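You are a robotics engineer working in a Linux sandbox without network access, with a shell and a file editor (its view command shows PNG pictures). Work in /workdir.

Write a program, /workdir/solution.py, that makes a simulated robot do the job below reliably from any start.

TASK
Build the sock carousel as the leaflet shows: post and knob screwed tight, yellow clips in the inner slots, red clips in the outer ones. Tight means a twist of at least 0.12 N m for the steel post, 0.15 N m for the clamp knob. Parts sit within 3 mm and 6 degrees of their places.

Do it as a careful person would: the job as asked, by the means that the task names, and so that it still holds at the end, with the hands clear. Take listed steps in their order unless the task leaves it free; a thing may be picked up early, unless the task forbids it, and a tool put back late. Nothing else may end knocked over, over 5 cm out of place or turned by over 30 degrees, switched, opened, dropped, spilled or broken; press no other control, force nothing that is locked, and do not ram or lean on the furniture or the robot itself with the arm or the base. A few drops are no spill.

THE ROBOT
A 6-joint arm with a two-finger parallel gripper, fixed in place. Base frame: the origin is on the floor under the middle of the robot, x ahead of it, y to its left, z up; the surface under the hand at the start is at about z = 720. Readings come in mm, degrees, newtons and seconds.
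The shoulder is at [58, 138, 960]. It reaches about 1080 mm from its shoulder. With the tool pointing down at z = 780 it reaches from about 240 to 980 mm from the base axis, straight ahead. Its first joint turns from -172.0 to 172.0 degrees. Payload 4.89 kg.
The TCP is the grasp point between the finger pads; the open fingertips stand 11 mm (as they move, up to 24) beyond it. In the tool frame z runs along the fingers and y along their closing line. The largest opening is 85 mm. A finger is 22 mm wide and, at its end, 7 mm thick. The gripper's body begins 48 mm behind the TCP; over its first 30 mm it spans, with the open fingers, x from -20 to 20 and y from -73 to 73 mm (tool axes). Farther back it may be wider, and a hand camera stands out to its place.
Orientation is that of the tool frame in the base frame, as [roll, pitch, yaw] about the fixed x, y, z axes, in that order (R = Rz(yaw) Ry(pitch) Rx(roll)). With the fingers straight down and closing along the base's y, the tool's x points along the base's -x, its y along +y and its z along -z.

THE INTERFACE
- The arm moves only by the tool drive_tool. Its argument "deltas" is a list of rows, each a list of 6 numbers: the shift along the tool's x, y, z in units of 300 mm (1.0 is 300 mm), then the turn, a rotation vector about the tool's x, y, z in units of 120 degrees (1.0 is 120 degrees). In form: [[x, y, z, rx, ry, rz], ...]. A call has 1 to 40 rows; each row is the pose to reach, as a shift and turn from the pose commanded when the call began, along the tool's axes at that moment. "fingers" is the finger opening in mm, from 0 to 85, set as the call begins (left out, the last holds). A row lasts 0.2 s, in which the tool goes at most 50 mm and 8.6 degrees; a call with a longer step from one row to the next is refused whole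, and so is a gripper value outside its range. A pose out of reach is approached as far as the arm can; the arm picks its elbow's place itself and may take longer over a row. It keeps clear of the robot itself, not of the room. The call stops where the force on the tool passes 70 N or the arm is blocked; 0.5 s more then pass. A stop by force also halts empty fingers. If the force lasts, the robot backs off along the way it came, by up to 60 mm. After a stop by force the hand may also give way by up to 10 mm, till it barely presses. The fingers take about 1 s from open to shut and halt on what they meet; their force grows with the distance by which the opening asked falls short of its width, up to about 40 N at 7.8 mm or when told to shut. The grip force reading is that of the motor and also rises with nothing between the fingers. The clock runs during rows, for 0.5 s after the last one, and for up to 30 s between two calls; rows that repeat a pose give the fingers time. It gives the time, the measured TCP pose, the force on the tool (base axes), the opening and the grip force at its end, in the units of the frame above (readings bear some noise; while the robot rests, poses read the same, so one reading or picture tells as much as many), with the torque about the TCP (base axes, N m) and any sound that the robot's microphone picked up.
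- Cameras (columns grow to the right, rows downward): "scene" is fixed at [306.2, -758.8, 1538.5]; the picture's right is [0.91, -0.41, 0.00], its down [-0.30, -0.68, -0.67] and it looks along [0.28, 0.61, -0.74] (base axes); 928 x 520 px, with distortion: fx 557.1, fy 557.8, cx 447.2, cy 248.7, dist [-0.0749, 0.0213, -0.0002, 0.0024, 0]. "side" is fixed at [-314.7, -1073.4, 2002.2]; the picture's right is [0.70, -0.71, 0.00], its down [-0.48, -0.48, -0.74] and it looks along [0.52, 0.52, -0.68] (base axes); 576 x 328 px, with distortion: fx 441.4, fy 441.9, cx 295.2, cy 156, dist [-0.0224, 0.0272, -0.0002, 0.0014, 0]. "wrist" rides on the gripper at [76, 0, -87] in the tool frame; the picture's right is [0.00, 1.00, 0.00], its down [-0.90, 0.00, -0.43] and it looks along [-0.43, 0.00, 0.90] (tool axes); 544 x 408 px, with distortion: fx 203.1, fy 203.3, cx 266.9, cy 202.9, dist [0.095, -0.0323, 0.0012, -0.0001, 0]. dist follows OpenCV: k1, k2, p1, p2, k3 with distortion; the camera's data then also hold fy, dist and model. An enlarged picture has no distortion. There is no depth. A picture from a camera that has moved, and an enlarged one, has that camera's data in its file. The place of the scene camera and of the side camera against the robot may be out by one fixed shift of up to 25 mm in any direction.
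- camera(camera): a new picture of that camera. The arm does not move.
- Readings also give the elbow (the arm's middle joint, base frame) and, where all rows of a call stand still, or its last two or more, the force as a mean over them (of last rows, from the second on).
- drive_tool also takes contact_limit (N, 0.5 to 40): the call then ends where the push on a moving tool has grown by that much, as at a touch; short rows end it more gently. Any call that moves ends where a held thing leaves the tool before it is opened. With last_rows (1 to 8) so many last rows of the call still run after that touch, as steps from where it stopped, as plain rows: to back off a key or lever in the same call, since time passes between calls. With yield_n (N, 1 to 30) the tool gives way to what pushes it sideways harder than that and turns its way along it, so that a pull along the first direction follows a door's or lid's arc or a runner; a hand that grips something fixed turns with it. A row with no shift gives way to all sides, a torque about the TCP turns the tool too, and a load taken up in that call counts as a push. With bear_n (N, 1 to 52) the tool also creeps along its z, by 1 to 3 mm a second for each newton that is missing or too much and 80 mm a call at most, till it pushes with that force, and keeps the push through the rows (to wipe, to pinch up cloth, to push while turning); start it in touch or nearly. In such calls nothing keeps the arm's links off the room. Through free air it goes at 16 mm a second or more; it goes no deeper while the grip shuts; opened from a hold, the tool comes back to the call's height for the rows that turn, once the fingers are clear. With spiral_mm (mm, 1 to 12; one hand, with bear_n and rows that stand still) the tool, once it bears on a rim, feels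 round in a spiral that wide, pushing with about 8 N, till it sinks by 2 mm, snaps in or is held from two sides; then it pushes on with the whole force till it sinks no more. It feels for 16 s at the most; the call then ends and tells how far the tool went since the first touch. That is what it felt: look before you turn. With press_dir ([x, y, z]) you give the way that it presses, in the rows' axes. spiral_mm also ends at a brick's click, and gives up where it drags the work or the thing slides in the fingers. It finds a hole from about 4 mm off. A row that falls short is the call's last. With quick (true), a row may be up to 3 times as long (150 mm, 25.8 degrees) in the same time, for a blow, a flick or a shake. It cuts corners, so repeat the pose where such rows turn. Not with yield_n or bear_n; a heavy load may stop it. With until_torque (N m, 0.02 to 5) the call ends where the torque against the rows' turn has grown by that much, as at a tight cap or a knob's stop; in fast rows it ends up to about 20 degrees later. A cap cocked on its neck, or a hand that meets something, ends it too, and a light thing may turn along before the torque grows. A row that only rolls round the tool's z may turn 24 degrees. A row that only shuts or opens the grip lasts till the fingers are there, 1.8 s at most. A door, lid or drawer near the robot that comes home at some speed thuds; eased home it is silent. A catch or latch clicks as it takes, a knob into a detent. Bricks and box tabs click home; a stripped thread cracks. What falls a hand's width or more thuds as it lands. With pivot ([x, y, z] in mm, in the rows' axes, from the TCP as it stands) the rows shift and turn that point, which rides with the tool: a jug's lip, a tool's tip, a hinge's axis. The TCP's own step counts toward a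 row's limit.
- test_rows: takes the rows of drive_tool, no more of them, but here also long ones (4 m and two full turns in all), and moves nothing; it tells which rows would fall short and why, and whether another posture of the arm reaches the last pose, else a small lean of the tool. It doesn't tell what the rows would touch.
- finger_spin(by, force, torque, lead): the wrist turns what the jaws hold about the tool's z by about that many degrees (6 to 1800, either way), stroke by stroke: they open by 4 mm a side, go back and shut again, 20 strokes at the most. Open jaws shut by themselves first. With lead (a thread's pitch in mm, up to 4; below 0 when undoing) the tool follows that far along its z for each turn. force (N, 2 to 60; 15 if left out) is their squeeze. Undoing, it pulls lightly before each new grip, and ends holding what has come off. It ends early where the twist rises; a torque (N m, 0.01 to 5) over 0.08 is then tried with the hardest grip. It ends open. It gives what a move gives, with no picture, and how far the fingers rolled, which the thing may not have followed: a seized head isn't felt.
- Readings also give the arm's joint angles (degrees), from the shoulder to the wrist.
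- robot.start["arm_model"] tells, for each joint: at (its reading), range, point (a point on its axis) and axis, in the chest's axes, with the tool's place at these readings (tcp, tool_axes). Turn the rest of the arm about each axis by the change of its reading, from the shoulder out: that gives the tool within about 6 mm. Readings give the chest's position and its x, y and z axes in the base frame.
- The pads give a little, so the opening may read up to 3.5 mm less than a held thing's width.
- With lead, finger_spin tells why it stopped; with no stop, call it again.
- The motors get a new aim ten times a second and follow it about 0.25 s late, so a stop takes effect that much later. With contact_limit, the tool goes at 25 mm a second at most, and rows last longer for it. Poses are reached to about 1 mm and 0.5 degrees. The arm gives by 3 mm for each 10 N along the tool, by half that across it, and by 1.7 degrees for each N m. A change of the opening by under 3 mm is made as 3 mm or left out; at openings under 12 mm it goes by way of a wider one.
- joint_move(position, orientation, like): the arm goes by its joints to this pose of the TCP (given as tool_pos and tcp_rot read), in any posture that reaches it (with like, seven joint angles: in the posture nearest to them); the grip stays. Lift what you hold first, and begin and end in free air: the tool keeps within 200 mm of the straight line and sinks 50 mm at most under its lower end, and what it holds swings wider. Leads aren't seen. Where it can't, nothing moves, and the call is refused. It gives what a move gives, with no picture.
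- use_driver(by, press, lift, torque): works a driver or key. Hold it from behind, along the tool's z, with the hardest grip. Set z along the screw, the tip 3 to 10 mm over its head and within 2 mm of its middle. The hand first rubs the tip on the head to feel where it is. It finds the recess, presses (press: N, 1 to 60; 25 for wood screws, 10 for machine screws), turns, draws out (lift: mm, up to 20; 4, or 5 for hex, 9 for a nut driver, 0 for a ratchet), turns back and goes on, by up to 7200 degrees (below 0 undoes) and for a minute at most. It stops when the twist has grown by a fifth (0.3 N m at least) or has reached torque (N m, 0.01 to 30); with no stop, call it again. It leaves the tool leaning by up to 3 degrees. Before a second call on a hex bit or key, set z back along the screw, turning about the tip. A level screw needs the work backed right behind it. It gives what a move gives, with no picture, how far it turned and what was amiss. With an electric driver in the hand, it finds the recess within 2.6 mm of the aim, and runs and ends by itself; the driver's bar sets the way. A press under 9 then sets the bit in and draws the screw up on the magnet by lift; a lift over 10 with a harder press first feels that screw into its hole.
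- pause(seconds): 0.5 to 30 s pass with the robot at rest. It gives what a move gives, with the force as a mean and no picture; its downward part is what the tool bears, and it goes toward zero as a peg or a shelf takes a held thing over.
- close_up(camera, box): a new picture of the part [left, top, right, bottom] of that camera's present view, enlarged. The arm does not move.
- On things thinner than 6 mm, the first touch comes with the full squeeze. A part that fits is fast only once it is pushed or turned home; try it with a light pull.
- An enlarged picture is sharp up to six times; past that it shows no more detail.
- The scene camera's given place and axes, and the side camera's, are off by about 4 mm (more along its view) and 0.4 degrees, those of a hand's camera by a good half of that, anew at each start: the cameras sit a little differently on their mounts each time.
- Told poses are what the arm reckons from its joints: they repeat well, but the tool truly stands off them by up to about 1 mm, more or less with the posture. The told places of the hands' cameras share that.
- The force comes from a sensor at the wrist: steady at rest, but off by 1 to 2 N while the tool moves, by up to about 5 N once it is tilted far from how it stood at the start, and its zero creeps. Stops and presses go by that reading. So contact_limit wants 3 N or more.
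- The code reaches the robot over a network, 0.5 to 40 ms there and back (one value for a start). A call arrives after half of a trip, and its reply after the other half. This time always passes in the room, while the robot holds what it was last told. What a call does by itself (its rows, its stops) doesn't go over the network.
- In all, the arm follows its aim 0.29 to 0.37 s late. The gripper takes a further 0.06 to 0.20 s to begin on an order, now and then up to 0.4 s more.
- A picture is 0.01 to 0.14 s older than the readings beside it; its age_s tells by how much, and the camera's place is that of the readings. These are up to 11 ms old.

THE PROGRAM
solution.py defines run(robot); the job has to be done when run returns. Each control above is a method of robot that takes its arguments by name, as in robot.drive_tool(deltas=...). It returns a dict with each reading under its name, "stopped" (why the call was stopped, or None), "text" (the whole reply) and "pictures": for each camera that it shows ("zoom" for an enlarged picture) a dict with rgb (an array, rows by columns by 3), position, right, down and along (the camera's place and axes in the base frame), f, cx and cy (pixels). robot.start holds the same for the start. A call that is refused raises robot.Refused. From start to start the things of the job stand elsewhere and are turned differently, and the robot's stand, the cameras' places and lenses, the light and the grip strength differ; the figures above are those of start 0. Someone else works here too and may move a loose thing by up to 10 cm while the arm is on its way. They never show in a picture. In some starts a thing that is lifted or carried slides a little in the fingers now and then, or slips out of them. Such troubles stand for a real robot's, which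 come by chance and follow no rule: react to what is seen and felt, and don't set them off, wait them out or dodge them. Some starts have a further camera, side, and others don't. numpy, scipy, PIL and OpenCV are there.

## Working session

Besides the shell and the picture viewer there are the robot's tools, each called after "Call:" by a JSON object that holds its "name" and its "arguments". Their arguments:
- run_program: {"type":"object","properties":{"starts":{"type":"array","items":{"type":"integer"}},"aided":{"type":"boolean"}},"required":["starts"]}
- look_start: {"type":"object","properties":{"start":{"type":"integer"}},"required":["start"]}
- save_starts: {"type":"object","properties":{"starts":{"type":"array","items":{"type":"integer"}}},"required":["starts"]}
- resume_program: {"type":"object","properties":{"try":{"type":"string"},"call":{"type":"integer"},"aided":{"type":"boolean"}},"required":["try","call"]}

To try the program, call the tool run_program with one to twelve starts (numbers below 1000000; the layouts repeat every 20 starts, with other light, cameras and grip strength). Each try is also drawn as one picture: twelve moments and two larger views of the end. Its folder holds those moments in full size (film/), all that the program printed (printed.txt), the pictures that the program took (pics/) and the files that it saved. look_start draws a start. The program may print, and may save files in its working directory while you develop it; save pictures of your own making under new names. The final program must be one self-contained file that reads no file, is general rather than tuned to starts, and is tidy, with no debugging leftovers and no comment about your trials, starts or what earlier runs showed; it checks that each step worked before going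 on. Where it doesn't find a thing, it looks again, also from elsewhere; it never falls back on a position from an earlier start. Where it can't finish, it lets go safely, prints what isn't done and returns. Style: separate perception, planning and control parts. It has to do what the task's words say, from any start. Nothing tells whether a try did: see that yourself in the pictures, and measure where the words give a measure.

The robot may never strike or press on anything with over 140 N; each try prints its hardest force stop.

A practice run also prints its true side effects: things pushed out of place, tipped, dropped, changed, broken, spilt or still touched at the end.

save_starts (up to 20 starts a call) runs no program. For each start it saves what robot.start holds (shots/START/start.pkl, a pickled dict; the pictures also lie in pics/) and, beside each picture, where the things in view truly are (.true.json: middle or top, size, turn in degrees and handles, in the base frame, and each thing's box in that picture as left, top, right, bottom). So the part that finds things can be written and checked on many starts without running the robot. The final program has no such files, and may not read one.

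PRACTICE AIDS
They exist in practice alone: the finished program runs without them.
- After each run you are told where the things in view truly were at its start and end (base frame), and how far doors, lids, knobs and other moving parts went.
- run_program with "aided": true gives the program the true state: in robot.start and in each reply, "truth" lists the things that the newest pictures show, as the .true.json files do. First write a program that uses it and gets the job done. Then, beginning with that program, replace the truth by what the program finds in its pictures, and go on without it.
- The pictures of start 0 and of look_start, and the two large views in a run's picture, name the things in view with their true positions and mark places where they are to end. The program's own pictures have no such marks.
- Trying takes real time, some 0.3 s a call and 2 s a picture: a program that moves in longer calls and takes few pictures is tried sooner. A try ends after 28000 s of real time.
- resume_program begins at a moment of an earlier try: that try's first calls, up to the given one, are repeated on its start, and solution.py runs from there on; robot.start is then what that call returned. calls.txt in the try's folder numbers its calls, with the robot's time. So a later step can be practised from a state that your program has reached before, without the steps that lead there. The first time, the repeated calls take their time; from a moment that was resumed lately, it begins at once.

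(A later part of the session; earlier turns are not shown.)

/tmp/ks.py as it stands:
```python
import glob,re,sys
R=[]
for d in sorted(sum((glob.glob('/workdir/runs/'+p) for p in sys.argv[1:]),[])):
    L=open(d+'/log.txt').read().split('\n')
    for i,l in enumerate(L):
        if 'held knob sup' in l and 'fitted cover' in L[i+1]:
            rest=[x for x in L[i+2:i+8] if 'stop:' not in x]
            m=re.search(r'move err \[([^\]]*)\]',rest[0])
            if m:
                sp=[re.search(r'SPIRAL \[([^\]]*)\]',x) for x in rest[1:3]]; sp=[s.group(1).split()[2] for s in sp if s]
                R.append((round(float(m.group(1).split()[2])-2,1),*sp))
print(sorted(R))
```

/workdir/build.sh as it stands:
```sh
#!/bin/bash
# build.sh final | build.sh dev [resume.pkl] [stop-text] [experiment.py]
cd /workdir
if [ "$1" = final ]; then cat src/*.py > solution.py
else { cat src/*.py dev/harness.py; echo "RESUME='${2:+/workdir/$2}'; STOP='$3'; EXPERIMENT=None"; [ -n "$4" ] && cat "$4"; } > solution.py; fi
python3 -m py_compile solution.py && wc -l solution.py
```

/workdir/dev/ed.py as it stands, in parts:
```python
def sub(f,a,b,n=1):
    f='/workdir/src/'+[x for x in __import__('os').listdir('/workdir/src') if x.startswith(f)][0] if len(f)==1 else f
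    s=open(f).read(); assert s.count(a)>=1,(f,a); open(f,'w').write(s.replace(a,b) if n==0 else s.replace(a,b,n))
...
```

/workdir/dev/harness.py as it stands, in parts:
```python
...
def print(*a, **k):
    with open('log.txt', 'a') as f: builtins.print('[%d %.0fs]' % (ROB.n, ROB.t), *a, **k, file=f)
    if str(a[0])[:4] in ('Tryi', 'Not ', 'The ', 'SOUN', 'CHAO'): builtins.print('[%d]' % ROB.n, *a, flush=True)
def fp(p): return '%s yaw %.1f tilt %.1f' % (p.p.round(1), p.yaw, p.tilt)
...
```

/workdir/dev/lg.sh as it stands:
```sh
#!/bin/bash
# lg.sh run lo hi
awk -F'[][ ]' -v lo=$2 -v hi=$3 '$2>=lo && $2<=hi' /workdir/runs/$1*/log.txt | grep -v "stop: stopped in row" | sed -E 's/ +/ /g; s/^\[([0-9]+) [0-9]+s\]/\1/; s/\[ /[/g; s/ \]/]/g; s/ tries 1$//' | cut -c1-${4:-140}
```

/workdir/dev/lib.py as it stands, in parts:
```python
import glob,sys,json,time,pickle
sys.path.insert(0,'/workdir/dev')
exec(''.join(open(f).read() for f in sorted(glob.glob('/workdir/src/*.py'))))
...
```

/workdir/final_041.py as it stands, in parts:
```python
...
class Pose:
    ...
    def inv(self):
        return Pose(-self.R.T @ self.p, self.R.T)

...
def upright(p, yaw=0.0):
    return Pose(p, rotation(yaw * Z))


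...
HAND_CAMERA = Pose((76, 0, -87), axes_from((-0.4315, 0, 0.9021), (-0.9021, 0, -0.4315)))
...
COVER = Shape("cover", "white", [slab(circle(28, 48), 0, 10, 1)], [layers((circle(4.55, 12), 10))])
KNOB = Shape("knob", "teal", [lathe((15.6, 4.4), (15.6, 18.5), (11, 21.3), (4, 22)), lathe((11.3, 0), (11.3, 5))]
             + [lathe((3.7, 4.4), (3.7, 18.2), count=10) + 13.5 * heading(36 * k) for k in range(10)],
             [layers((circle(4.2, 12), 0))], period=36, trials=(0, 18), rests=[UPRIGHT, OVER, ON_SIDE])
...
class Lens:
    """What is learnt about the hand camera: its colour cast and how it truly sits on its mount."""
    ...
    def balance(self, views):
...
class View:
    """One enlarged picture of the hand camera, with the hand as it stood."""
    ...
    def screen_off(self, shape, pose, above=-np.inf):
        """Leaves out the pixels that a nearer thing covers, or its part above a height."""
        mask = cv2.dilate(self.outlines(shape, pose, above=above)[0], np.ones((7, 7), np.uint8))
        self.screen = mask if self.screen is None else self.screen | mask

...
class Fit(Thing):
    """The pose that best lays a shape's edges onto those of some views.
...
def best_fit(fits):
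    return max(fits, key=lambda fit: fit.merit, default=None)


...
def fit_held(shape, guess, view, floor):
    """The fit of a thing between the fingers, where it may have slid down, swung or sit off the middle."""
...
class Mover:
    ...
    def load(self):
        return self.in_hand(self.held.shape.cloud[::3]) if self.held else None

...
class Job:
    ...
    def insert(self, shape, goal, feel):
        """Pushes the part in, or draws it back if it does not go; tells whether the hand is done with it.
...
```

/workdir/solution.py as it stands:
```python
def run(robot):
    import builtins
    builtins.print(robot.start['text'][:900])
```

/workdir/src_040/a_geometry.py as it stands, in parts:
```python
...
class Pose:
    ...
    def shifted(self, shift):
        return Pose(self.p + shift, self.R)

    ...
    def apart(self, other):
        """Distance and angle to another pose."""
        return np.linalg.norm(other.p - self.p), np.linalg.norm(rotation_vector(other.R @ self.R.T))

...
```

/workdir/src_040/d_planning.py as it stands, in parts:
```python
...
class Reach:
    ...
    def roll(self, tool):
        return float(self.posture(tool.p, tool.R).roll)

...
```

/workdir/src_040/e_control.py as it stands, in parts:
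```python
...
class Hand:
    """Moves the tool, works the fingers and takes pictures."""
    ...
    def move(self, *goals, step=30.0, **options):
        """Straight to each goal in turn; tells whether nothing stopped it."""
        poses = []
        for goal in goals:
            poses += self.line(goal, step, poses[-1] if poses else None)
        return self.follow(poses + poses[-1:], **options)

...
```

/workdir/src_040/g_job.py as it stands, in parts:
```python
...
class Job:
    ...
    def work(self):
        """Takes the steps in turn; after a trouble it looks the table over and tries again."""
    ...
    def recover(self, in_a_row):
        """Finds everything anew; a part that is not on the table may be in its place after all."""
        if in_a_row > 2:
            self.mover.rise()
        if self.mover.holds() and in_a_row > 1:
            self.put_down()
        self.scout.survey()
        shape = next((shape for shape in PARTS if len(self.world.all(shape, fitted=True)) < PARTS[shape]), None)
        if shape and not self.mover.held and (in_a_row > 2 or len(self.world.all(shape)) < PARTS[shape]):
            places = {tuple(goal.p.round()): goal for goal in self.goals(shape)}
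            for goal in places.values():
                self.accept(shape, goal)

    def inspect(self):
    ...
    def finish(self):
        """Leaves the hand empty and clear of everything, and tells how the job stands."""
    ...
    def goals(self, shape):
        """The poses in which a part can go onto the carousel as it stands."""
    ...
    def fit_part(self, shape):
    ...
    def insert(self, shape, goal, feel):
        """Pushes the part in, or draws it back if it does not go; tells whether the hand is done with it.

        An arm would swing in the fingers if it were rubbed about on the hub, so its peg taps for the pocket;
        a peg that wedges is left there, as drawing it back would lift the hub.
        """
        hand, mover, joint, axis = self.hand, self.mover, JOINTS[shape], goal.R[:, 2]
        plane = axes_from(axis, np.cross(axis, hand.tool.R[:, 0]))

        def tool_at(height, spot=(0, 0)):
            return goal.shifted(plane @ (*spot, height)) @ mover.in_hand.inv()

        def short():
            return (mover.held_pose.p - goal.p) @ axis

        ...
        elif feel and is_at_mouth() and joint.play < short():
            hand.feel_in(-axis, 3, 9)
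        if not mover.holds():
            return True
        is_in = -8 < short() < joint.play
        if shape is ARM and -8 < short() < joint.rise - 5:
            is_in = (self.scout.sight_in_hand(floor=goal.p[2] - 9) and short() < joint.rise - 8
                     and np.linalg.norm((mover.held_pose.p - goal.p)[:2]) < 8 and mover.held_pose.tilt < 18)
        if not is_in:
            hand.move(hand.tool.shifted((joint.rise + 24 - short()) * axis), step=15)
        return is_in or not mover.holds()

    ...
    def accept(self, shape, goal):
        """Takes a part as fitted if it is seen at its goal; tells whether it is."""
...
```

View /tmp/m.png

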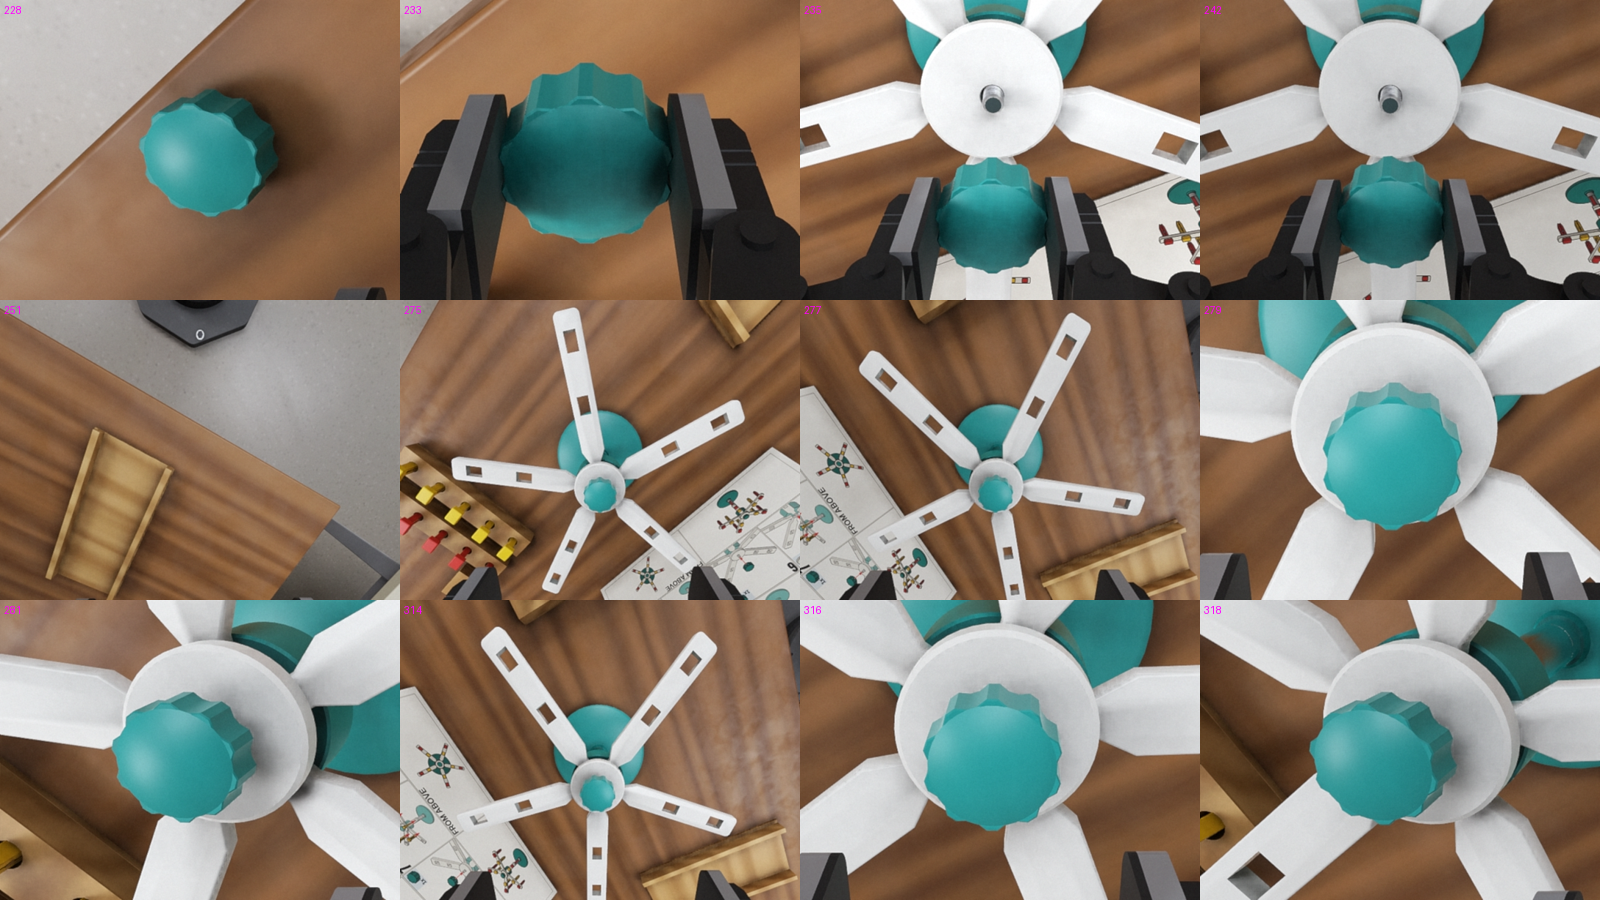

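Call:
{"name": "resume_program", "arguments": {"try": "041_start194", "call": 246}}

```text
start 194: the program ran to its end; ended at 506 s after 0 calls; force stops 0; side effects: cd knob is still touched; picture: runs/043_start194/film.png
truly, at the start (base frame, mm): carousel foot middle [814.0, -178.0, 738.0], turned 76.0 degrees; pocketed hub middle [635.0, -197.0, 736.0], turned -7.0 degrees; white carousel arm middle [460.0, 159.0, 726.0], turned -74.0 degrees; white carousel arm middle [600.0, 46.0, 726.0], turned 176.0 degrees; white carousel arm middle [789.0, 25.0, 726.0], turned -129.0 degrees; white carousel arm middle [601.0, 195.0, 737.0], turned -93.0 degrees; white carousel arm middle [784.0, 244.0, 726.0], turned 106.0 degrees; round hub cover middle [504.0, -531.0, 725.0], turned -46.0 degrees; yellow sock clip middle [530.0, -375.0, 764.0], turned -90.0 degrees; yellow sock clip middle [580.0, -375.0, 764.0], turned -90.0 degrees; yellow sock clip middle [630.0, -375.0, 764.0], turned -90.0 degrees; yellow sock clip middle [680.0, -375.0, 764.0], turned -90.0 degrees; yellow sock clip middle [730.0, -375.0, 764.0], turned -90.0 degrees; red sock clip middle [530.0, -450.0, 764.0], turned -90.0 degrees; red sock clip middle [580.0, -450.0, 764.0], turned -90.0 degrees; red sock clip middle [630.0, -450.0, 764.0], turned -90.0 degrees
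truly, at the end (base frame, mm): carousel foot middle [747.0, -152.0, 738.0], turned 75.0 degrees; pocketed hub middle [747.0, -152.0, 880.0], turned 34.0 degrees; white carousel arm middle [661.0, -176.0, 887.0], turned -164.0 degrees; white carousel arm middle [697.0, -78.0, 887.0], turned 124.0 degrees; white carousel arm middle [829.0, -182.0, 887.0], turned -20.0 degrees; white carousel arm middle [801.0, -82.0, 887.0], turned 52.0 degrees; white carousel arm middle [743.0, -240.0, 887.0], turned -92.0 degrees; round hub cover middle [747.0, -152.0, 911.0], turned 27.0 degrees; yellow sock clip middle [530.0, -375.0, 764.0], turned -90.0 degrees; yellow sock clip middle [580.0, -375.0, 764.0], turned -90.0 degrees; yellow sock clip middle [630.0, -375.0, 764.0], turned -90.0 degrees; yellow sock clip middle [680.0, -375.0, 764.0], turned -90.0 degrees; yellow sock clip middle [730.0, -375.0, 764.0], turned -90.0 degrees; red sock clip middle [530.0, -450.0, 764.0], turned -90.0 degrees; red sock clip middle [580.0, -450.0, 764.0], turned -90.0 degrees; red sock clip middle [630.0, -450.0, 764.0], turned -90.0 degrees
time_s: 505.9
tool_pos: [746.2, -151.5, 954.8]
tcp_rot: [179.7, 0.2, 152.1]
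ft_force: [8.6, 2.2, 6.6]
mean force: [-0.5, -0.58, 7.56]
torque: [0.08, -0.14, -0.23]
finger_gap: 33.1
finger_force: 24.6
joint angles: [-23.5, 30.9, 0.0, 78.1, 109.2, 89.7, 4.4]
elbow: [263.0, -81.0, 1324.9]
joints allow a turn about the tool's z of: [170.0, -180.0]
the tool went since the first touch: [-1.0, 0.8, -0.7]
chest position: [0.2, 0.3, 960.0]
chest axes: [[1.0, 0.0, -0.0001], [0.0, 1.0, -0.0001], [0.0001, 0.0001, 1.0]]
```

```bash
cd /workdir && cp final_041.py solution.py && cat > /tmp/k194.py <<'E'
import sys,glob,json; sys.path.insert(0,'/workdir')
import numpy as np; np.set_printoptions(precision=2,suppress=True)
from PIL import Image
from final_041 import *
d='/workdir/runs/041_start194'
calls=[int(l.split()[0]) for l in open(d+'/calls.txt') if 'close_up' in l]
m=dict(zip(calls,sorted(glob.glob(d+'/pics/*_zoom.png'))))
lens=Lens()
def view(c,gap):
    j=json.load(open(m[c][:-3]+'json')); j['rgb']=np.array(Image.open(m[c]).convert('RGB'))
    v=View(j,lens,None,gap); v.tool=v.told@HAND_CAMERA.inv(); return v
vs=[view(c,85) for c in calls[:12]]; lens.balance(vs)
for c in (233,235,242):
    v=view(c,33); print(c,'tool',v.tool.p,'lean',180-v.tool.tilt)
    for z in (26,28,30,32):
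      best=None
      for yaw in (0,9,18,27):
        g=upright(v.tool.p-z*Z,v.tool.yaw+yaw); f=fit_held(KNOB,g,v,-np.inf)
        best=f if best is None or f.merit>best.merit else best
      print('   guess',z,'sup %.2f'%best.support,'in hand',(v.tool.inv()@best.pose).p,'tilt %.1f'%best.pose.tilt)
    if c>233:
        v.screen_off(KNOB,best.pose)
        f=Fit(COVER,upright((747,-152,906)),[v],(5,5,3,.2,.2,0),reach=8); print('   cover',f.pose.p,f.support)
for cs in ((279,281),(316,318)):
    v=[view(c,45) for c in cs]
    f=best_fit([Fit(KNOB,upright((742,-153,923),y),v,(8,8,8,5,5,10),reach=12) for y in (0,9,18,27)])
    c=Fit(COVER,upright((742,-153,906)),v,(8,8,8,1,1,0),reach=12)
    print(cs,'knob',f.pose.p,'tilt %.1f sup %.2f'%(f.pose.tilt,f.support),'cover',c.pose.p,'%.2f'%c.support)
E
python3 /tmp/k194.py; grep -h -A9 "route knob" runs/042_start194/log.txt | cut -c1-170; grep -h "level" runs/042_start194/log.txt | cut -c1-200
```

```text
233 tool [ 453.24 -251.01  802.62] lean 1.6068483801892626
   guess 26 sup 0.81 in hand [-0.65 -2.88 29.61] tilt 0.8
   guess 28 sup 0.81 in hand [-0.69 -2.94 29.63] tilt 0.8
   guess 30 sup 0.80 in hand [-0.48 -2.85 29.49] tilt 0.6
   guess 32 sup 0.78 in hand [-0.43 -2.85 29.45] tilt 0.7
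235 tool [ 769.45 -160.73  979.38] lean 1.5044991351344663
   guess 26 sup 0.92 in hand [-0.46 -3.16 29.6 ] tilt 0.9
   guess 28 sup 0.92 in hand [-0.51 -3.16 29.66] tilt 0.9
   guess 30 sup 0.92 in hand [-0.47 -3.02 29.61] tilt 0.2
   guess 32 sup 0.91 in hand [-0.49 -3.04 29.63] tilt 0.3
   cover [ 745.43 -154.15  905.09] 0.8865248230697943
242 tool [ 770.24 -161.84  977.79] lean 1.091174150846797
   guess 26 sup 0.86 in hand [-0.13 -3.03 31.95] tilt 0.1
   guess 28 sup 0.87 in hand [-0.1  -3.03 31.9 ] tilt 0.2
   guess 30 sup 0.86 in hand [-0.27 -3.01 32.01] tilt 0.5
   guess 32 sup 0.86 in hand [-0.87 -2.88 32.46] tilt 2.3
   cover [ 744.53 -155.02  904.88] 0.9215219980137479
(279, 281) knob [ 738.94 -155.22  922.31] tilt 0.4 sup 0.93 cover [ 739.   -154.75  905.15] 0.69
(316, 318) knob [ 738.31 -155.8   922.15] tilt 0.7 sup 0.94 cover [ 738.72 -155.15  905.09] 0.67
[218 428s]    route knob [ 454.6 -250.9  719.7] yaw -1.7 tilt 0.0 cost 0.6 at [ 0.  0. 29.] lean 0/0 j6 -11/0 open 47  0.3s
[220 432s]    loose knob sup 0.94 n177 shift [ 0.1 -0.3 -0.2] turn [ 0.2 -0.  -0.5] tries 1
[222 433s]    anyhow knob sup 0.92 n354 shift [ 0.1 -0.1 -0.2] turn [ 0.2  0.  -0. ] tries 23
[224 440s]    move err [-0.29 -0.36  0.25] F [0.  0.1 0. ] gap 46.8
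[227 443s]    held knob sup 0.92 n164 shift [ 0.1 -0.4 -0.7] turn [-0.4 -0.4  0.3] tries 1
[229 447s]    held knob sup 0.96 n111 shift [-0.5  0.2  0.1] turn [0.1 0.1 0.1] tries 1
[229 447s]    fitted cover sup 0.95 n145 shift [-0.1 -0.6  0.7] turn [-0. -0. -0.] tries 1
[231 452s]    stop: stopped in row 13: the
[231 452s]    move err [-0.11 -0.05 10.36] F [ 0.3 -0.3  0.1] gap 33.8
[235 456s]    fitted knob sup 0.92 n181 shift [0.4 0.1 0.3] turn [0.  0.6 0.1] tries 1
[24 32s]    stock False {'post': 1, 'hub': 1, 'arm': 4, 'cover': 1, 'knob': 1, 'yellow clip': 5, 'red clip': 5} 15.7s level 720.0
[32 64s]    stock True {'post': 1, 'hub': 1, 'arm': 5, 'cover': 1, 'knob': 1, 'yellow clip': 5, 'red clip': 5} 13.8s level 719.0
```

```bash
cd /workdir && python3 /tmp/ks.py '02[67]*' '03*'; dev/lg.sh 040_start185 272 286 150; diff <(grep -n "KNOB: Joint" src_039/g_job.py) <(grep -n "KNOB: Joint" src/g_job.py)
```

```text
[(7.6,), (7.8,), (8.3,), (8.3,), (8.4,), (8.4,), (8.5,), (8.6,), (8.6,), (8.6,), (8.7,), (8.8,), (8.8,), (8.8,), (8.8,), (8.8,), (8.8,), (8.8,), (8.8,), (8.8,), (8.8,), (8.9,), (8.9,), (8.9,), (8.9,), (8.9,), (8.9,), (8.9,), (8.9,), (8.9,), (8.9, '-2.'), (9.0,), (9.0,), (9.0,), (9.0,), (9.0,), (9.0,), (9.1,), (9.1,), (9.1,), (9.1,), (9.1,), (9.1,), (9.1,), (9.1,), (9.1,), (9.1,), (9.2,), (9.2,), (9.2,), (9.2,), (9.3,), (9.3,), (9.4,), (9.4,), (9.4,), (10.4, '-0.8'), (10.4, '-3.'), (10.5, '-3.3'), (11.2, '-3.9'), (11.5, '-2.8')]
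272 move err [-0.5 -0.4 0.6] F [-1.7 -0.8 1.1] gap 47.1
275 held knob sup 0.73 n183 shift [2.3 0.2 -1.1] turn [1. -1.1 -0.4] tries 39
277 held knob sup 0.83 n79 shift [0.4 0.3 -0.2] turn [0.5 1. -0.4] tries 39
277 fitted cover sup 0.92 n147 shift [0.2 0.1 0.1] turn [-0. -0.1 -0.]
279 move err [1.4 -0.1 9.2] F [2.4 -0.8 -2.8] gap 31.5
281 SPIRAL [-0.4 0.9 -2.4] [5.2 -5. 8.] time_s: 565.9 tool_pos: [768.3, -114.1, 953.2] tcp_rot: [-179.1, 30.6, 160.5] ft_force: [5.2, -5.0, 8.0] mean 
284 fitted knob sup 0.92 n183 shift [-0. -0.3 0.5] turn [0.3 -0. -6.6]
284 STEP screw the knob tight
286 fitted knob sup 0.95 n192 shift [-0. 0.1 0.2] turn [0. -0. -7.2]
1c1
< 10:          COVER: Joint(POST, 22, 0, 3.5, 36, 6), KNOB: Joint(COVER, 12, 7.5, 10, 25, 5),
---
> 10:          COVER: Joint(POST, 22, 0, 3.5, 36, 6), KNOB: Joint(COVER, 12, 7.5, 9, 25, 5),
```

```bash
cd /workdir && cat > solution.py <<'E'
import numpy as np
def run(robot):
    def show(n, r): print(n, r['time_s'], r['tool_pos'], r['ft_force'], r['torque'], r['finger_gap'], r['stopped'] and r['stopped'][:60])
    show('237', robot.start)
    for k in range(2): show('still', robot.drive_tool(deltas=[[0]*6], fingers=0.0))
    rows = [[0, 0, 0.5 * k / 300, 0, 0, 0] for k in range(1, 13)]
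    show('down', robot.drive_tool(deltas=rows, contact_limit=5))
    show('still', robot.drive_tool(deltas=[[0]*6], fingers=0.0))
    rows = [[0, 0, -1.5 * k / 300, 0, 0, 0] for k in range(1, 13)]
    show('up', robot.drive_tool(deltas=rows, contact_limit=6))
    show('still', robot.drive_tool(deltas=[[0]*6], fingers=0.0))
E
```

```text
(no output)
```

Call:
{"name": "resume_program", "arguments": {"try": "041_start194", "call": 237}}

```text
start 194: the program ran to its end; ended at 469 s after 6 calls; force stops 0; side effects: cd knob is still touched; picture: runs/044_start194/film.png
truly, at the start (base frame, mm): carousel foot middle [814.0, -178.0, 738.0], turned 76.0 degrees; pocketed hub middle [635.0, -197.0, 736.0], turned -7.0 degrees; white carousel arm middle [460.0, 159.0, 726.0], turned -74.0 degrees; white carousel arm middle [600.0, 46.0, 726.0], turned 176.0 degrees; white carousel arm middle [789.0, 25.0, 726.0], turned -129.0 degrees; white carousel arm middle [601.0, 195.0, 737.0], turned -93.0 degrees; white carousel arm middle [784.0, 244.0, 726.0], turned 106.0 degrees; round hub cover middle [504.0, -531.0, 725.0], turned -46.0 degrees; yellow sock clip middle [530.0, -375.0, 764.0], turned -90.0 degrees; yellow sock clip middle [580.0, -375.0, 764.0], turned -90.0 degrees; yellow sock clip middle [630.0, -375.0, 764.0], turned -90.0 degrees; yellow sock clip middle [680.0, -375.0, 764.0], turned -90.0 degrees; yellow sock clip middle [730.0, -375.0, 764.0], turned -90.0 degrees; red sock clip middle [530.0, -450.0, 764.0], turned -90.0 degrees; red sock clip middle [580.0, -450.0, 764.0], turned -90.0 degrees; red sock clip middle [630.0, -450.0, 764.0], turned -90.0 degrees
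truly, at the end (base frame, mm): carousel foot middle [748.0, -151.0, 738.0], turned 72.0 degrees; pocketed hub middle [748.0, -152.0, 880.0], turned 28.0 degrees; white carousel arm middle [661.0, -168.0, 887.0], turned -170.0 degrees; white carousel arm middle [706.0, -74.0, 887.0], turned 118.0 degrees; white carousel arm middle [828.0, -190.0, 887.0], turned -26.0 degrees; white carousel arm middle [809.0, -87.0, 887.0], turned 46.0 degrees; white carousel arm middle [737.0, -239.0, 887.0], turned -98.0 degrees; round hub cover middle [748.0, -152.0, 911.0], turned 21.0 degrees; yellow sock clip middle [530.0, -375.0, 764.0], turned -90.0 degrees; yellow sock clip middle [580.0, -375.0, 764.0], turned -90.0 degrees; yellow sock clip middle [630.0, -375.0, 764.0], turned -90.0 degrees; yellow sock clip middle [680.0, -375.0, 764.0], turned -90.0 degrees; yellow sock clip middle [730.0, -375.0, 764.0], turned -90.0 degrees; red sock clip middle [530.0, -450.0, 764.0], turned -90.0 degrees; red sock clip middle [580.0, -450.0, 764.0], turned -90.0 degrees; red sock clip middle [630.0, -450.0, 764.0], turned -90.0 degrees
237 462.0 [747.8, -151.3, 952.8] [0.2, 1.1, 0.1] [-0.07, 0.04, 0.01] 33.8 stopped in row 12: the force on the tool changed by as much 
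still 463.0 [747.8, -151.4, 952.8] [-0.2, 3.9, 0.0] [-0.04, 0.07, 0.0] 33.8 None
still 463.9 [747.8, -151.4, 952.8] [-0.4, 3.6, 0.2] [-0.03, 0.05, -0.01] 33.8 None
down 466.0 [747.8, -151.3, 952.8] [0.1, 1.1, -0.1] [-0.07, 0.05, -0.01] 33.8 stopped in row 8: the force on the tool changed by as much a
still 466.9 [747.8, -151.4, 952.8] [-0.3, 4.1, -0.1] [-0.1, 0.08, -0.01] 33.8 None
up 468.4 [748.0, -151.5, 952.9] [-0.2, 0.1, -0.2] [-0.03, -0.03, 0.0] 33.8 stopped in row 5: the force on the tool changed by as much a
still 469.3 [748.0, -151.3, 952.9] [0.0, 0.2, 0.1] [-0.03, 0.0, 0.0] 33.8 None
```

```bash
cd /workdir && cat > solution.py <<'E'
import numpy as np
def run(robot):
    def show(n, r): print(n, r['time_s'], r['tool_pos'], r['ft_force'], r['finger_gap'], r['stopped'] and r['stopped'][:40])
    def up(d, **k): return robot.drive_tool(deltas=[[0, 0, -d * s / 300, 0, 0, 0] for s in (1/3, 2/3, 1, 1)], **k)
    show('239', robot.start)
    show('still', robot.drive_tool(deltas=[[0]*6]))
    for k in range(6): show('up 1.5', up(1.5))
    show('down 6', up(-6))
    show('up 4', up(4))
    show('down 4', up(-4))
E
```

```text
(no output)
```

Call:
{"name": "resume_program", "arguments": {"try": "041_start194", "call": 239}}

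```text
start 194: the program ran to its end; ended at 495 s after 10 calls; force stops 0; side effects: cd knob is still touched; picture: runs/045_start194/film.png
truly, at the start (base frame, mm): carousel foot middle [814.0, -178.0, 738.0], turned 76.0 degrees; pocketed hub middle [635.0, -197.0, 736.0], turned -7.0 degrees; white carousel arm middle [460.0, 159.0, 726.0], turned -74.0 degrees; white carousel arm middle [600.0, 46.0, 726.0], turned 176.0 degrees; white carousel arm middle [789.0, 25.0, 726.0], turned -129.0 degrees; white carousel arm middle [601.0, 195.0, 737.0], turned -93.0 degrees; white carousel arm middle [784.0, 244.0, 726.0], turned 106.0 degrees; round hub cover middle [504.0, -531.0, 725.0], turned -46.0 degrees; yellow sock clip middle [530.0, -375.0, 764.0], turned -90.0 degrees; yellow sock clip middle [580.0, -375.0, 764.0], turned -90.0 degrees; yellow sock clip middle [630.0, -375.0, 764.0], turned -90.0 degrees; yellow sock clip middle [680.0, -375.0, 764.0], turned -90.0 degrees; yellow sock clip middle [730.0, -375.0, 764.0], turned -90.0 degrees; red sock clip middle [530.0, -450.0, 764.0], turned -90.0 degrees; red sock clip middle [580.0, -450.0, 764.0], turned -90.0 degrees; red sock clip middle [630.0, -450.0, 764.0], turned -90.0 degrees
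truly, at the end (base frame, mm): carousel foot middle [748.0, -152.0, 738.0], turned 72.0 degrees; pocketed hub middle [748.0, -152.0, 880.0], turned 29.0 degrees; white carousel arm middle [661.0, -169.0, 887.0], turned -169.0 degrees; white carousel arm middle [706.0, -74.0, 887.0], turned 119.0 degrees; white carousel arm middle [827.0, -190.0, 887.0], turned -25.0 degrees; white carousel arm middle [808.0, -88.0, 887.0], turned 47.0 degrees; white carousel arm middle [737.0, -240.0, 887.0], turned -97.0 degrees; round hub cover middle [748.0, -152.0, 911.0], turned 21.0 degrees; yellow sock clip middle [530.0, -375.0, 764.0], turned -90.0 degrees; yellow sock clip middle [580.0, -375.0, 764.0], turned -90.0 degrees; yellow sock clip middle [630.0, -375.0, 764.0], turned -90.0 degrees; yellow sock clip middle [680.0, -375.0, 764.0], turned -90.0 degrees; yellow sock clip middle [730.0, -375.0, 764.0], turned -90.0 degrees; red sock clip middle [530.0, -450.0, 764.0], turned -90.0 degrees; red sock clip middle [580.0, -450.0, 764.0], turned -90.0 degrees; red sock clip middle [630.0, -450.0, 764.0], turned -90.0 degrees
239 480.3 [747.7, -151.6, 952.4] [2.9, 6.2, 5.1] 33.5 None
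still 481.2 [747.7, -151.6, 952.4] [2.5, 5.6, 5.3] 33.5 None
up 1.5 482.7 [747.6, -151.6, 952.4] [2.7, 5.7, 3.4] 33.5 None
up 1.5 484.3 [747.6, -151.7, 952.5] [3.1, 5.5, -0.6] 33.5 None
up 1.5 485.8 [747.3, -152.0, 952.6] [3.2, 4.8, -3.0] 33.5 None
up 1.5 487.3 [747.3, -152.3, 954.6] [3.6, 4.9, -1.2] 33.5 None
up 1.5 488.8 [746.3, -153.5, 956.7] [0.7, 1.2, 0.1] 33.5 None
up 1.5 490.4 [746.4, -153.5, 957.5] [0.3, 0.6, -0.5] 33.5 None
down 6 491.9 [747.2, -153.2, 956.0] [0.6, 1.6, 6.9] 33.5 None
up 4 493.4 [747.2, -153.2, 956.0] [1.6, 2.3, 0.0] 33.5 None
down 4 494.9 [747.3, -153.2, 955.8] [1.2, 3.4, 7.1] 33.5 None
```

```bash
cd /workdir && cat dev/ed.py | head -20; python3 - <<'E'
import sys; sys.path.insert(0,'/workdir/dev')
from ed import *
sub('g','''        if not is_in:
            hand.move(hand.tool.shifted((joint.rise + 24 - short()) * axis), step=15)
''','''        elif joint.thread and not is_in:
            hand.move(hand.tool.shifted(4 * axis), step=2)
            is_in = not hand.move(hand.tool.shifted(10 * axis), step=1.5, contact_limit=8)
        if not is_in:
            hand.move(hand.tool.shifted((joint.rise + 24 - short()) * axis), step=15)
''')
sub('g','''        a peg that wedges is left there, as drawing it back would lift the hub.
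''','''        a peg that wedges is left there, as drawing it back would lift the hub. A thread that holds against a
        light pull has taken, whatever its depth seems to be.
''')
sub('g','''        """Finds everything anew; a part that is not on the table may be in its place after all."""
''','''        """Finds everything anew; a part that is missing, or seen near its place, may be fitted after all."""
''')
sub('g','''        if shape and not self.mover.held and (in_a_row > 2 or len(self.world.all(shape)) < PARTS[shape]):
            places = {tuple(goal.p.round()): goal for goal in self.goals(shape)}
            for goal in places.values():
                self.accept(shape, goal)
''','''        if shape and not self.mover.held:
            in_doubt = in_a_row > 2 or len(self.world.all(shape)) < PARTS[shape]
            for goal in {tuple(goal.p.round()): goal for goal in self.goals(shape)}.values():
                near = [thing for thing in self.world.all(shape, fitted=False) if thing.pose.apart(goal)[0] < 30]
                if (in_doubt or near) and self.accept(shape, goal):
                    self.world.things = [thing for thing in self.world.things if thing not in near]
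''')
E
cat > dev/x_knob.py <<'E'
def EXPERIMENT(job):
    global KNOB_SEAT
    KNOB_SEAT -= 2.2
    for k in range(2):
        try:
            job.fit_part(KNOB); break
        except Trouble as t:
            print('Trying again', t)
    KNOB_SEAT += 2.2
    print('The knob:', [(fp(t.pose), t.fitted) for t in job.world.all(KNOB)])
    job.world.things = [t for t in job.world.things if t.shape is not KNOB]
    job.recover(1)
    print('The knob after recover:', [(fp(t.pose), t.fitted) for t in job.world.all(KNOB)])
    job.work(); job.finish()
E
ls runs/042_start194/ck*; ./build.sh dev runs/042_start194/ck0218.pkl yellow dev/x_knob.py
```

```text
def sub(f,a,b,n=1):
    f='/workdir/src/'+[x for x in __import__('os').listdir('/workdir/src') if x.startswith(f)][0] if len(f)==1 else f
    s=open(f).read(); assert s.count(a)>=1,(f,a); open(f,'w').write(s.replace(a,b) if n==0 else s.replace(a,b,n))
def between(f,a,b,new):
    f='/workdir/src/'+[x for x in __import__('os').listdir('/workdir/src') if x.startswith(f)][0] if len(f)==1 else f
    s=open(f).read(); i=s.index(a); j=s.index(b,i) if b else len(s); open(f,'w').write(s[:i]+new+s[j:])
runs/042_start194/ck0000.pkl
runs/042_start194/ck0032.pkl
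runs/042_start194/ck0057.pkl
runs/042_start194/ck0097.pkl
runs/042_start194/ck0111.pkl
runs/042_start194/ck0129.pkl
runs/042_start194/ck0149.pkl
runs/042_start194/ck0167.pkl
runs/042_start194/ck0186.pkl
runs/042_start194/ck0204.pkl
runs/042_start194/ck0218.pkl
runs/042_start194/ck0235.pkl
runs/042_start194/ck0277.pkl
runs/042_start194/ck0278.pkl
2407 solution.py
```

Call:
{"name": "resume_program", "arguments": {"try": "042_start194", "call": 218}}

```text
start 194: the program ran to its end; ended at 675 s after 109 calls; force stops 0; side effects: none; picture: runs/046_start194/film.png
truly, at the start (base frame, mm): carousel foot middle [814.0, -178.0, 738.0], turned 76.0 degrees; pocketed hub middle [635.0, -197.0, 736.0], turned -7.0 degrees; white carousel arm middle [460.0, 159.0, 726.0], turned -74.0 degrees; white carousel arm middle [600.0, 46.0, 726.0], turned 176.0 degrees; white carousel arm middle [789.0, 25.0, 726.0], turned -129.0 degrees; white carousel arm middle [601.0, 195.0, 737.0], turned -93.0 degrees; white carousel arm middle [784.0, 244.0, 726.0], turned 106.0 degrees; round hub cover middle [504.0, -531.0, 725.0], turned -46.0 degrees; yellow sock clip middle [530.0, -375.0, 764.0], turned -90.0 degrees; yellow sock clip middle [580.0, -375.0, 764.0], turned -90.0 degrees; yellow sock clip middle [630.0, -375.0, 764.0], turned -90.0 degrees; yellow sock clip middle [680.0, -375.0, 764.0], turned -90.0 degrees; yellow sock clip middle [730.0, -375.0, 764.0], turned -90.0 degrees; red sock clip middle [530.0, -450.0, 764.0], turned -90.0 degrees; red sock clip middle [580.0, -450.0, 764.0], turned -90.0 degrees; red sock clip middle [630.0, -450.0, 764.0], turned -90.0 degrees
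truly, at the end (base frame, mm): carousel foot middle [763.0, -155.0, 738.0], turned 77.0 degrees; pocketed hub middle [763.0, -155.0, 880.0], turned 35.0 degrees; white carousel arm middle [712.0, -82.0, 888.0], turned 125.0 degrees; white carousel arm middle [678.0, -181.0, 888.0], turned -163.0 degrees; white carousel arm middle [846.0, -183.0, 888.0], turned -19.0 degrees; white carousel arm middle [816.0, -84.0, 888.0], turned 53.0 degrees; white carousel arm middle [761.0, -243.0, 888.0], turned -91.0 degrees; round hub cover middle [763.0, -155.0, 911.0], turned -8.0 degrees; yellow sock clip middle [530.0, -375.0, 764.0], turned -90.0 degrees; yellow sock clip middle [580.0, -375.0, 764.0], turned -90.0 degrees; yellow sock clip middle [630.0, -375.0, 764.0], turned -90.0 degrees; yellow sock clip middle [680.0, -375.0, 764.0], turned -90.0 degrees; yellow sock clip middle [730.0, -375.0, 764.0], turned -90.0 degrees; red sock clip middle [530.0, -450.0, 764.0], turned -90.0 degrees; red sock clip middle [580.0, -450.0, 764.0], turned -90.0 degrees; red sock clip middle [630.0, -450.0, 764.0], turned -90.0 degrees
[256] The knob: [('[ 762.4 -152.3  920.3] yaw 13.0 tilt 0.0', True)]
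[285] The knob after recover: [('[ 762.4 -152.3  922.5] yaw -59.0 tilt 0.0', True)]
[327] The carousel is built.
```

```bash
cd /workdir && dev/lg.sh 046_start194 228 290 150
```

```text
229 held knob sup 0.95 n117 shift [-0.4 0.2 0.4] turn [0.1 0.4 0.1]
229 fitted cover sup 0.97 n145 shift [0.1 -0.4 0.8] turn [-0. -0. -0.]
231 move err [0.17 0.09 12.41] F [-0.1 0.2 0.2] gap 33.8
233 SPIRAL [-0.7 0.1 -0.4] [5.7 -0.4 6.4] time_s: 470.4 tool_pos: [761.7, -152.0, 956.2] tcp_rot: [179.6, -0.1, 156.1] ft_force: [5.7, -0.4, 6.4] mean
235 move err [-1.5 0.6 -0.4] F [0.1 0.3 -1.1] gap 33.5
238 held knob sup 0.94 n112 shift [0.1 -0.1 0.4] turn [-0.3 -0.7 2.1]
238 fitted cover sup 0.96 n148 shift [-0.6 -0. 0.1] turn [-0. -0. 0.]
240 move err [0.18 0.13 12.44] F [0.5 0.6 0.7] gap 33.5
242 SPIRAL [-0.6 1.1 -1.] [3.2 -4.3 6.4] time_s: 499.5 tool_pos: [762.0, -151.0, 955.2] tcp_rot: [180.0, -1.3, 152.8] ft_force: [3.2, -4.3, 6.4] mean 
244 move err [-1.2 1.1 -0.8] F [0.1 0.4 -1.1] gap 33.1
247 held knob sup 0.94 n114 shift [0.3 -0.3 1.] turn [-0.3 -0.8 5.4]
247 fitted cover sup 0.96 n149 shift [0.3 1.2 0.1] turn [-0. -0. -0.]
249 held knob sup 0.93 n114 shift [0.1 0. -0.1] turn [-0. -0. 0.1]
249 fitted cover sup 0.96 n140 shift [-0.2 0.1 0.] turn [-0. -0. 0.]
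251 move err [-0. -0.39 15.93] F [-0.1 0.7 0.4] gap 33.1
253 SPIRAL [1.3 -1.3 -5.] [2.9 -3.4 6.5] time_s: 529.6 tool_pos: [763.2, -153.5, 953.8] tcp_rot: [-179.9, -2.2, 145.8] ft_force: [2.9, -3.4, 6.5] mean
256 fitted knob sup 0.94 n172 shift [0.5 -1.6 2.9] turn [0.2 0.5 6.2]
256 The knob: [('[762.4 -152.3 920.3] yaw 13.0 tilt 0.0', True)]
280 stock False {'yellow clip': 5, 'red clip': 5} 6.8s level 719.0
285 fitted knob sup 0.91 n125 shift [0.3 -1.2 -0.1] turn [-0.3 0.1 6.]
285 The knob after recover: [('[762.4 -152.3 922.5] yaw -59.0 tilt 0.0', True)]
285 STEP screw the knob tight
287 fitted knob sup 0.95 n194 shift [-0. -1.8 0.8] turn [-0. 0. 6.4]
288 move err [-0.09 0.19 0.42] F [0.5 0. -0.5] gap 42.5
290 roll asked 324 off by 0.1 ran T [0.05 0.02 0.01] F [0.8 0.2 -0.4]
```

```bash
cd /workdir && cat > dev/x_knob.py <<'E'
def EXPERIMENT(job):
    global KNOB_SEAT
    KNOB_SEAT -= 3.0
    def feel(self, *a):
        self.move(self.tool.shifted(-2 * Z), step=1); self.roll(100, 0.3, 12); print('engaged', self.tool.p, self.force)
    Hand.feel_in = feel
    job.fit_part(KNOB)
    KNOB_SEAT += 3.0
    print('The knob:', [(fp(t.pose), t.fitted) for t in job.world.all(KNOB)])
    job.finish()
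E
./build.sh dev runs/042_start194/ck0218.pkl yellow dev/x_knob.py
```

```text
2403 solution.py
```

Call:
{"name": "resume_program", "arguments": {"try": "042_start194", "call": 218}}

```text
start 194: the program ran to its end; ended at 466 s after 22 calls; force stops 0; side effects: none; picture: runs/047_start194/film.png
truly, at the start (base frame, mm): carousel foot middle [814.0, -178.0, 738.0], turned 76.0 degrees; pocketed hub middle [635.0, -197.0, 736.0], turned -7.0 degrees; white carousel arm middle [460.0, 159.0, 726.0], turned -74.0 degrees; white carousel arm middle [600.0, 46.0, 726.0], turned 176.0 degrees; white carousel arm middle [789.0, 25.0, 726.0], turned -129.0 degrees; white carousel arm middle [601.0, 195.0, 737.0], turned -93.0 degrees; white carousel arm middle [784.0, 244.0, 726.0], turned 106.0 degrees; round hub cover middle [504.0, -531.0, 725.0], turned -46.0 degrees; yellow sock clip middle [530.0, -375.0, 764.0], turned -90.0 degrees; yellow sock clip middle [580.0, -375.0, 764.0], turned -90.0 degrees; yellow sock clip middle [630.0, -375.0, 764.0], turned -90.0 degrees; yellow sock clip middle [680.0, -375.0, 764.0], turned -90.0 degrees; yellow sock clip middle [730.0, -375.0, 764.0], turned -90.0 degrees; red sock clip middle [530.0, -450.0, 764.0], turned -90.0 degrees; red sock clip middle [580.0, -450.0, 764.0], turned -90.0 degrees; red sock clip middle [630.0, -450.0, 764.0], turned -90.0 degrees
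truly, at the end (base frame, mm): carousel foot middle [763.0, -152.0, 738.0], turned 73.0 degrees; pocketed hub middle [763.0, -153.0, 880.0], turned 31.0 degrees; white carousel arm middle [717.0, -77.0, 887.0], turned 121.0 degrees; white carousel arm middle [676.0, -172.0, 887.0], turned -167.0 degrees; white carousel arm middle [844.0, -187.0, 887.0], turned -23.0 degrees; white carousel arm middle [821.0, -86.0, 887.0], turned 49.0 degrees; white carousel arm middle [755.0, -241.0, 887.0], turned -95.0 degrees; round hub cover middle [763.0, -153.0, 911.0], turned -10.0 degrees; yellow sock clip middle [530.0, -375.0, 764.0], turned -90.0 degrees; yellow sock clip middle [580.0, -375.0, 764.0], turned -90.0 degrees; yellow sock clip middle [630.0, -375.0, 764.0], turned -90.0 degrees; yellow sock clip middle [680.0, -375.0, 764.0], turned -90.0 degrees; yellow sock clip middle [730.0, -375.0, 764.0], turned -90.0 degrees; red sock clip middle [530.0, -450.0, 764.0], turned -90.0 degrees; red sock clip middle [580.0, -450.0, 764.0], turned -90.0 degrees; red sock clip middle [630.0, -450.0, 764.0], turned -90.0 degrees
[239] The knob: [('[ 762.4 -152.3  919.5] yaw 13.0 tilt 0.0', True)]
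[240] Not done: screw the knob tight (1), fit the yellow clip (5), fit the red clip (5), check the carousel (1)
```

```bash
cd /workdir && sed -n '/held knob/,$p' runs/047_start194/log.txt | cut -c1-150 | head -30
```

```text
[227 444s]    held knob sup 0.91 n168 shift [-0.3 -0.1 -0.7] turn [-0.7 -0.7  0.2] tries 1
[229 449s]    held knob sup 0.93 n115 shift [-0.4  0.3 -0. ] turn [ 0.3  0.7 -0. ] tries 1
[229 449s]    fitted cover sup 0.97 n144 shift [ 0.  -0.5  0.8] turn [-0. -0. -0.] tries 1
[231 453s]    stop: stopped in row 9: the 
[231 453s]    move err [ 0.27  0.09 13.2 ] F [-0.6 -0.2 -0.5] gap 33.8
[234 458s] engaged [ 763.4 -152.3  956.1] [-0.5  0.2  3.9]
[236 461s]    stop: stopped in row 5: the 
[236 461s]    move err [  0.2  -0.1 -10. ] F [-1.3  0.2 -3. ] gap 33.8
[239 464s]    fitted knob sup 0.89 n176 shift [ 0.1 -0.5  3. ] turn [ 0.7 -0.   7.9] tries 1
[239 464s] The knob: [('[ 762.4 -152.3  919.5] yaw 13.0 tilt 0.0', True)]
[240 466s]    move err [ 0.   0.4 -0.1] F [ 0.4  0.1 -0.2] gap 44.6
[240 466s] STEP screw the knob tight
[240 466s] Not done: screw the knob tight (1), fit the yellow clip (5), fit the red clip (5), check the carousel (1)
```

```bash
cd /workdir && awk 'length>120' src/*.py; ./build.sh final && cp solution.py final_048.py && cp -r src src_048 && md5sum solution.py
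```

```text
2222 solution.py
0d0a21059764b9d459030f7425afcc64  solution.py
```

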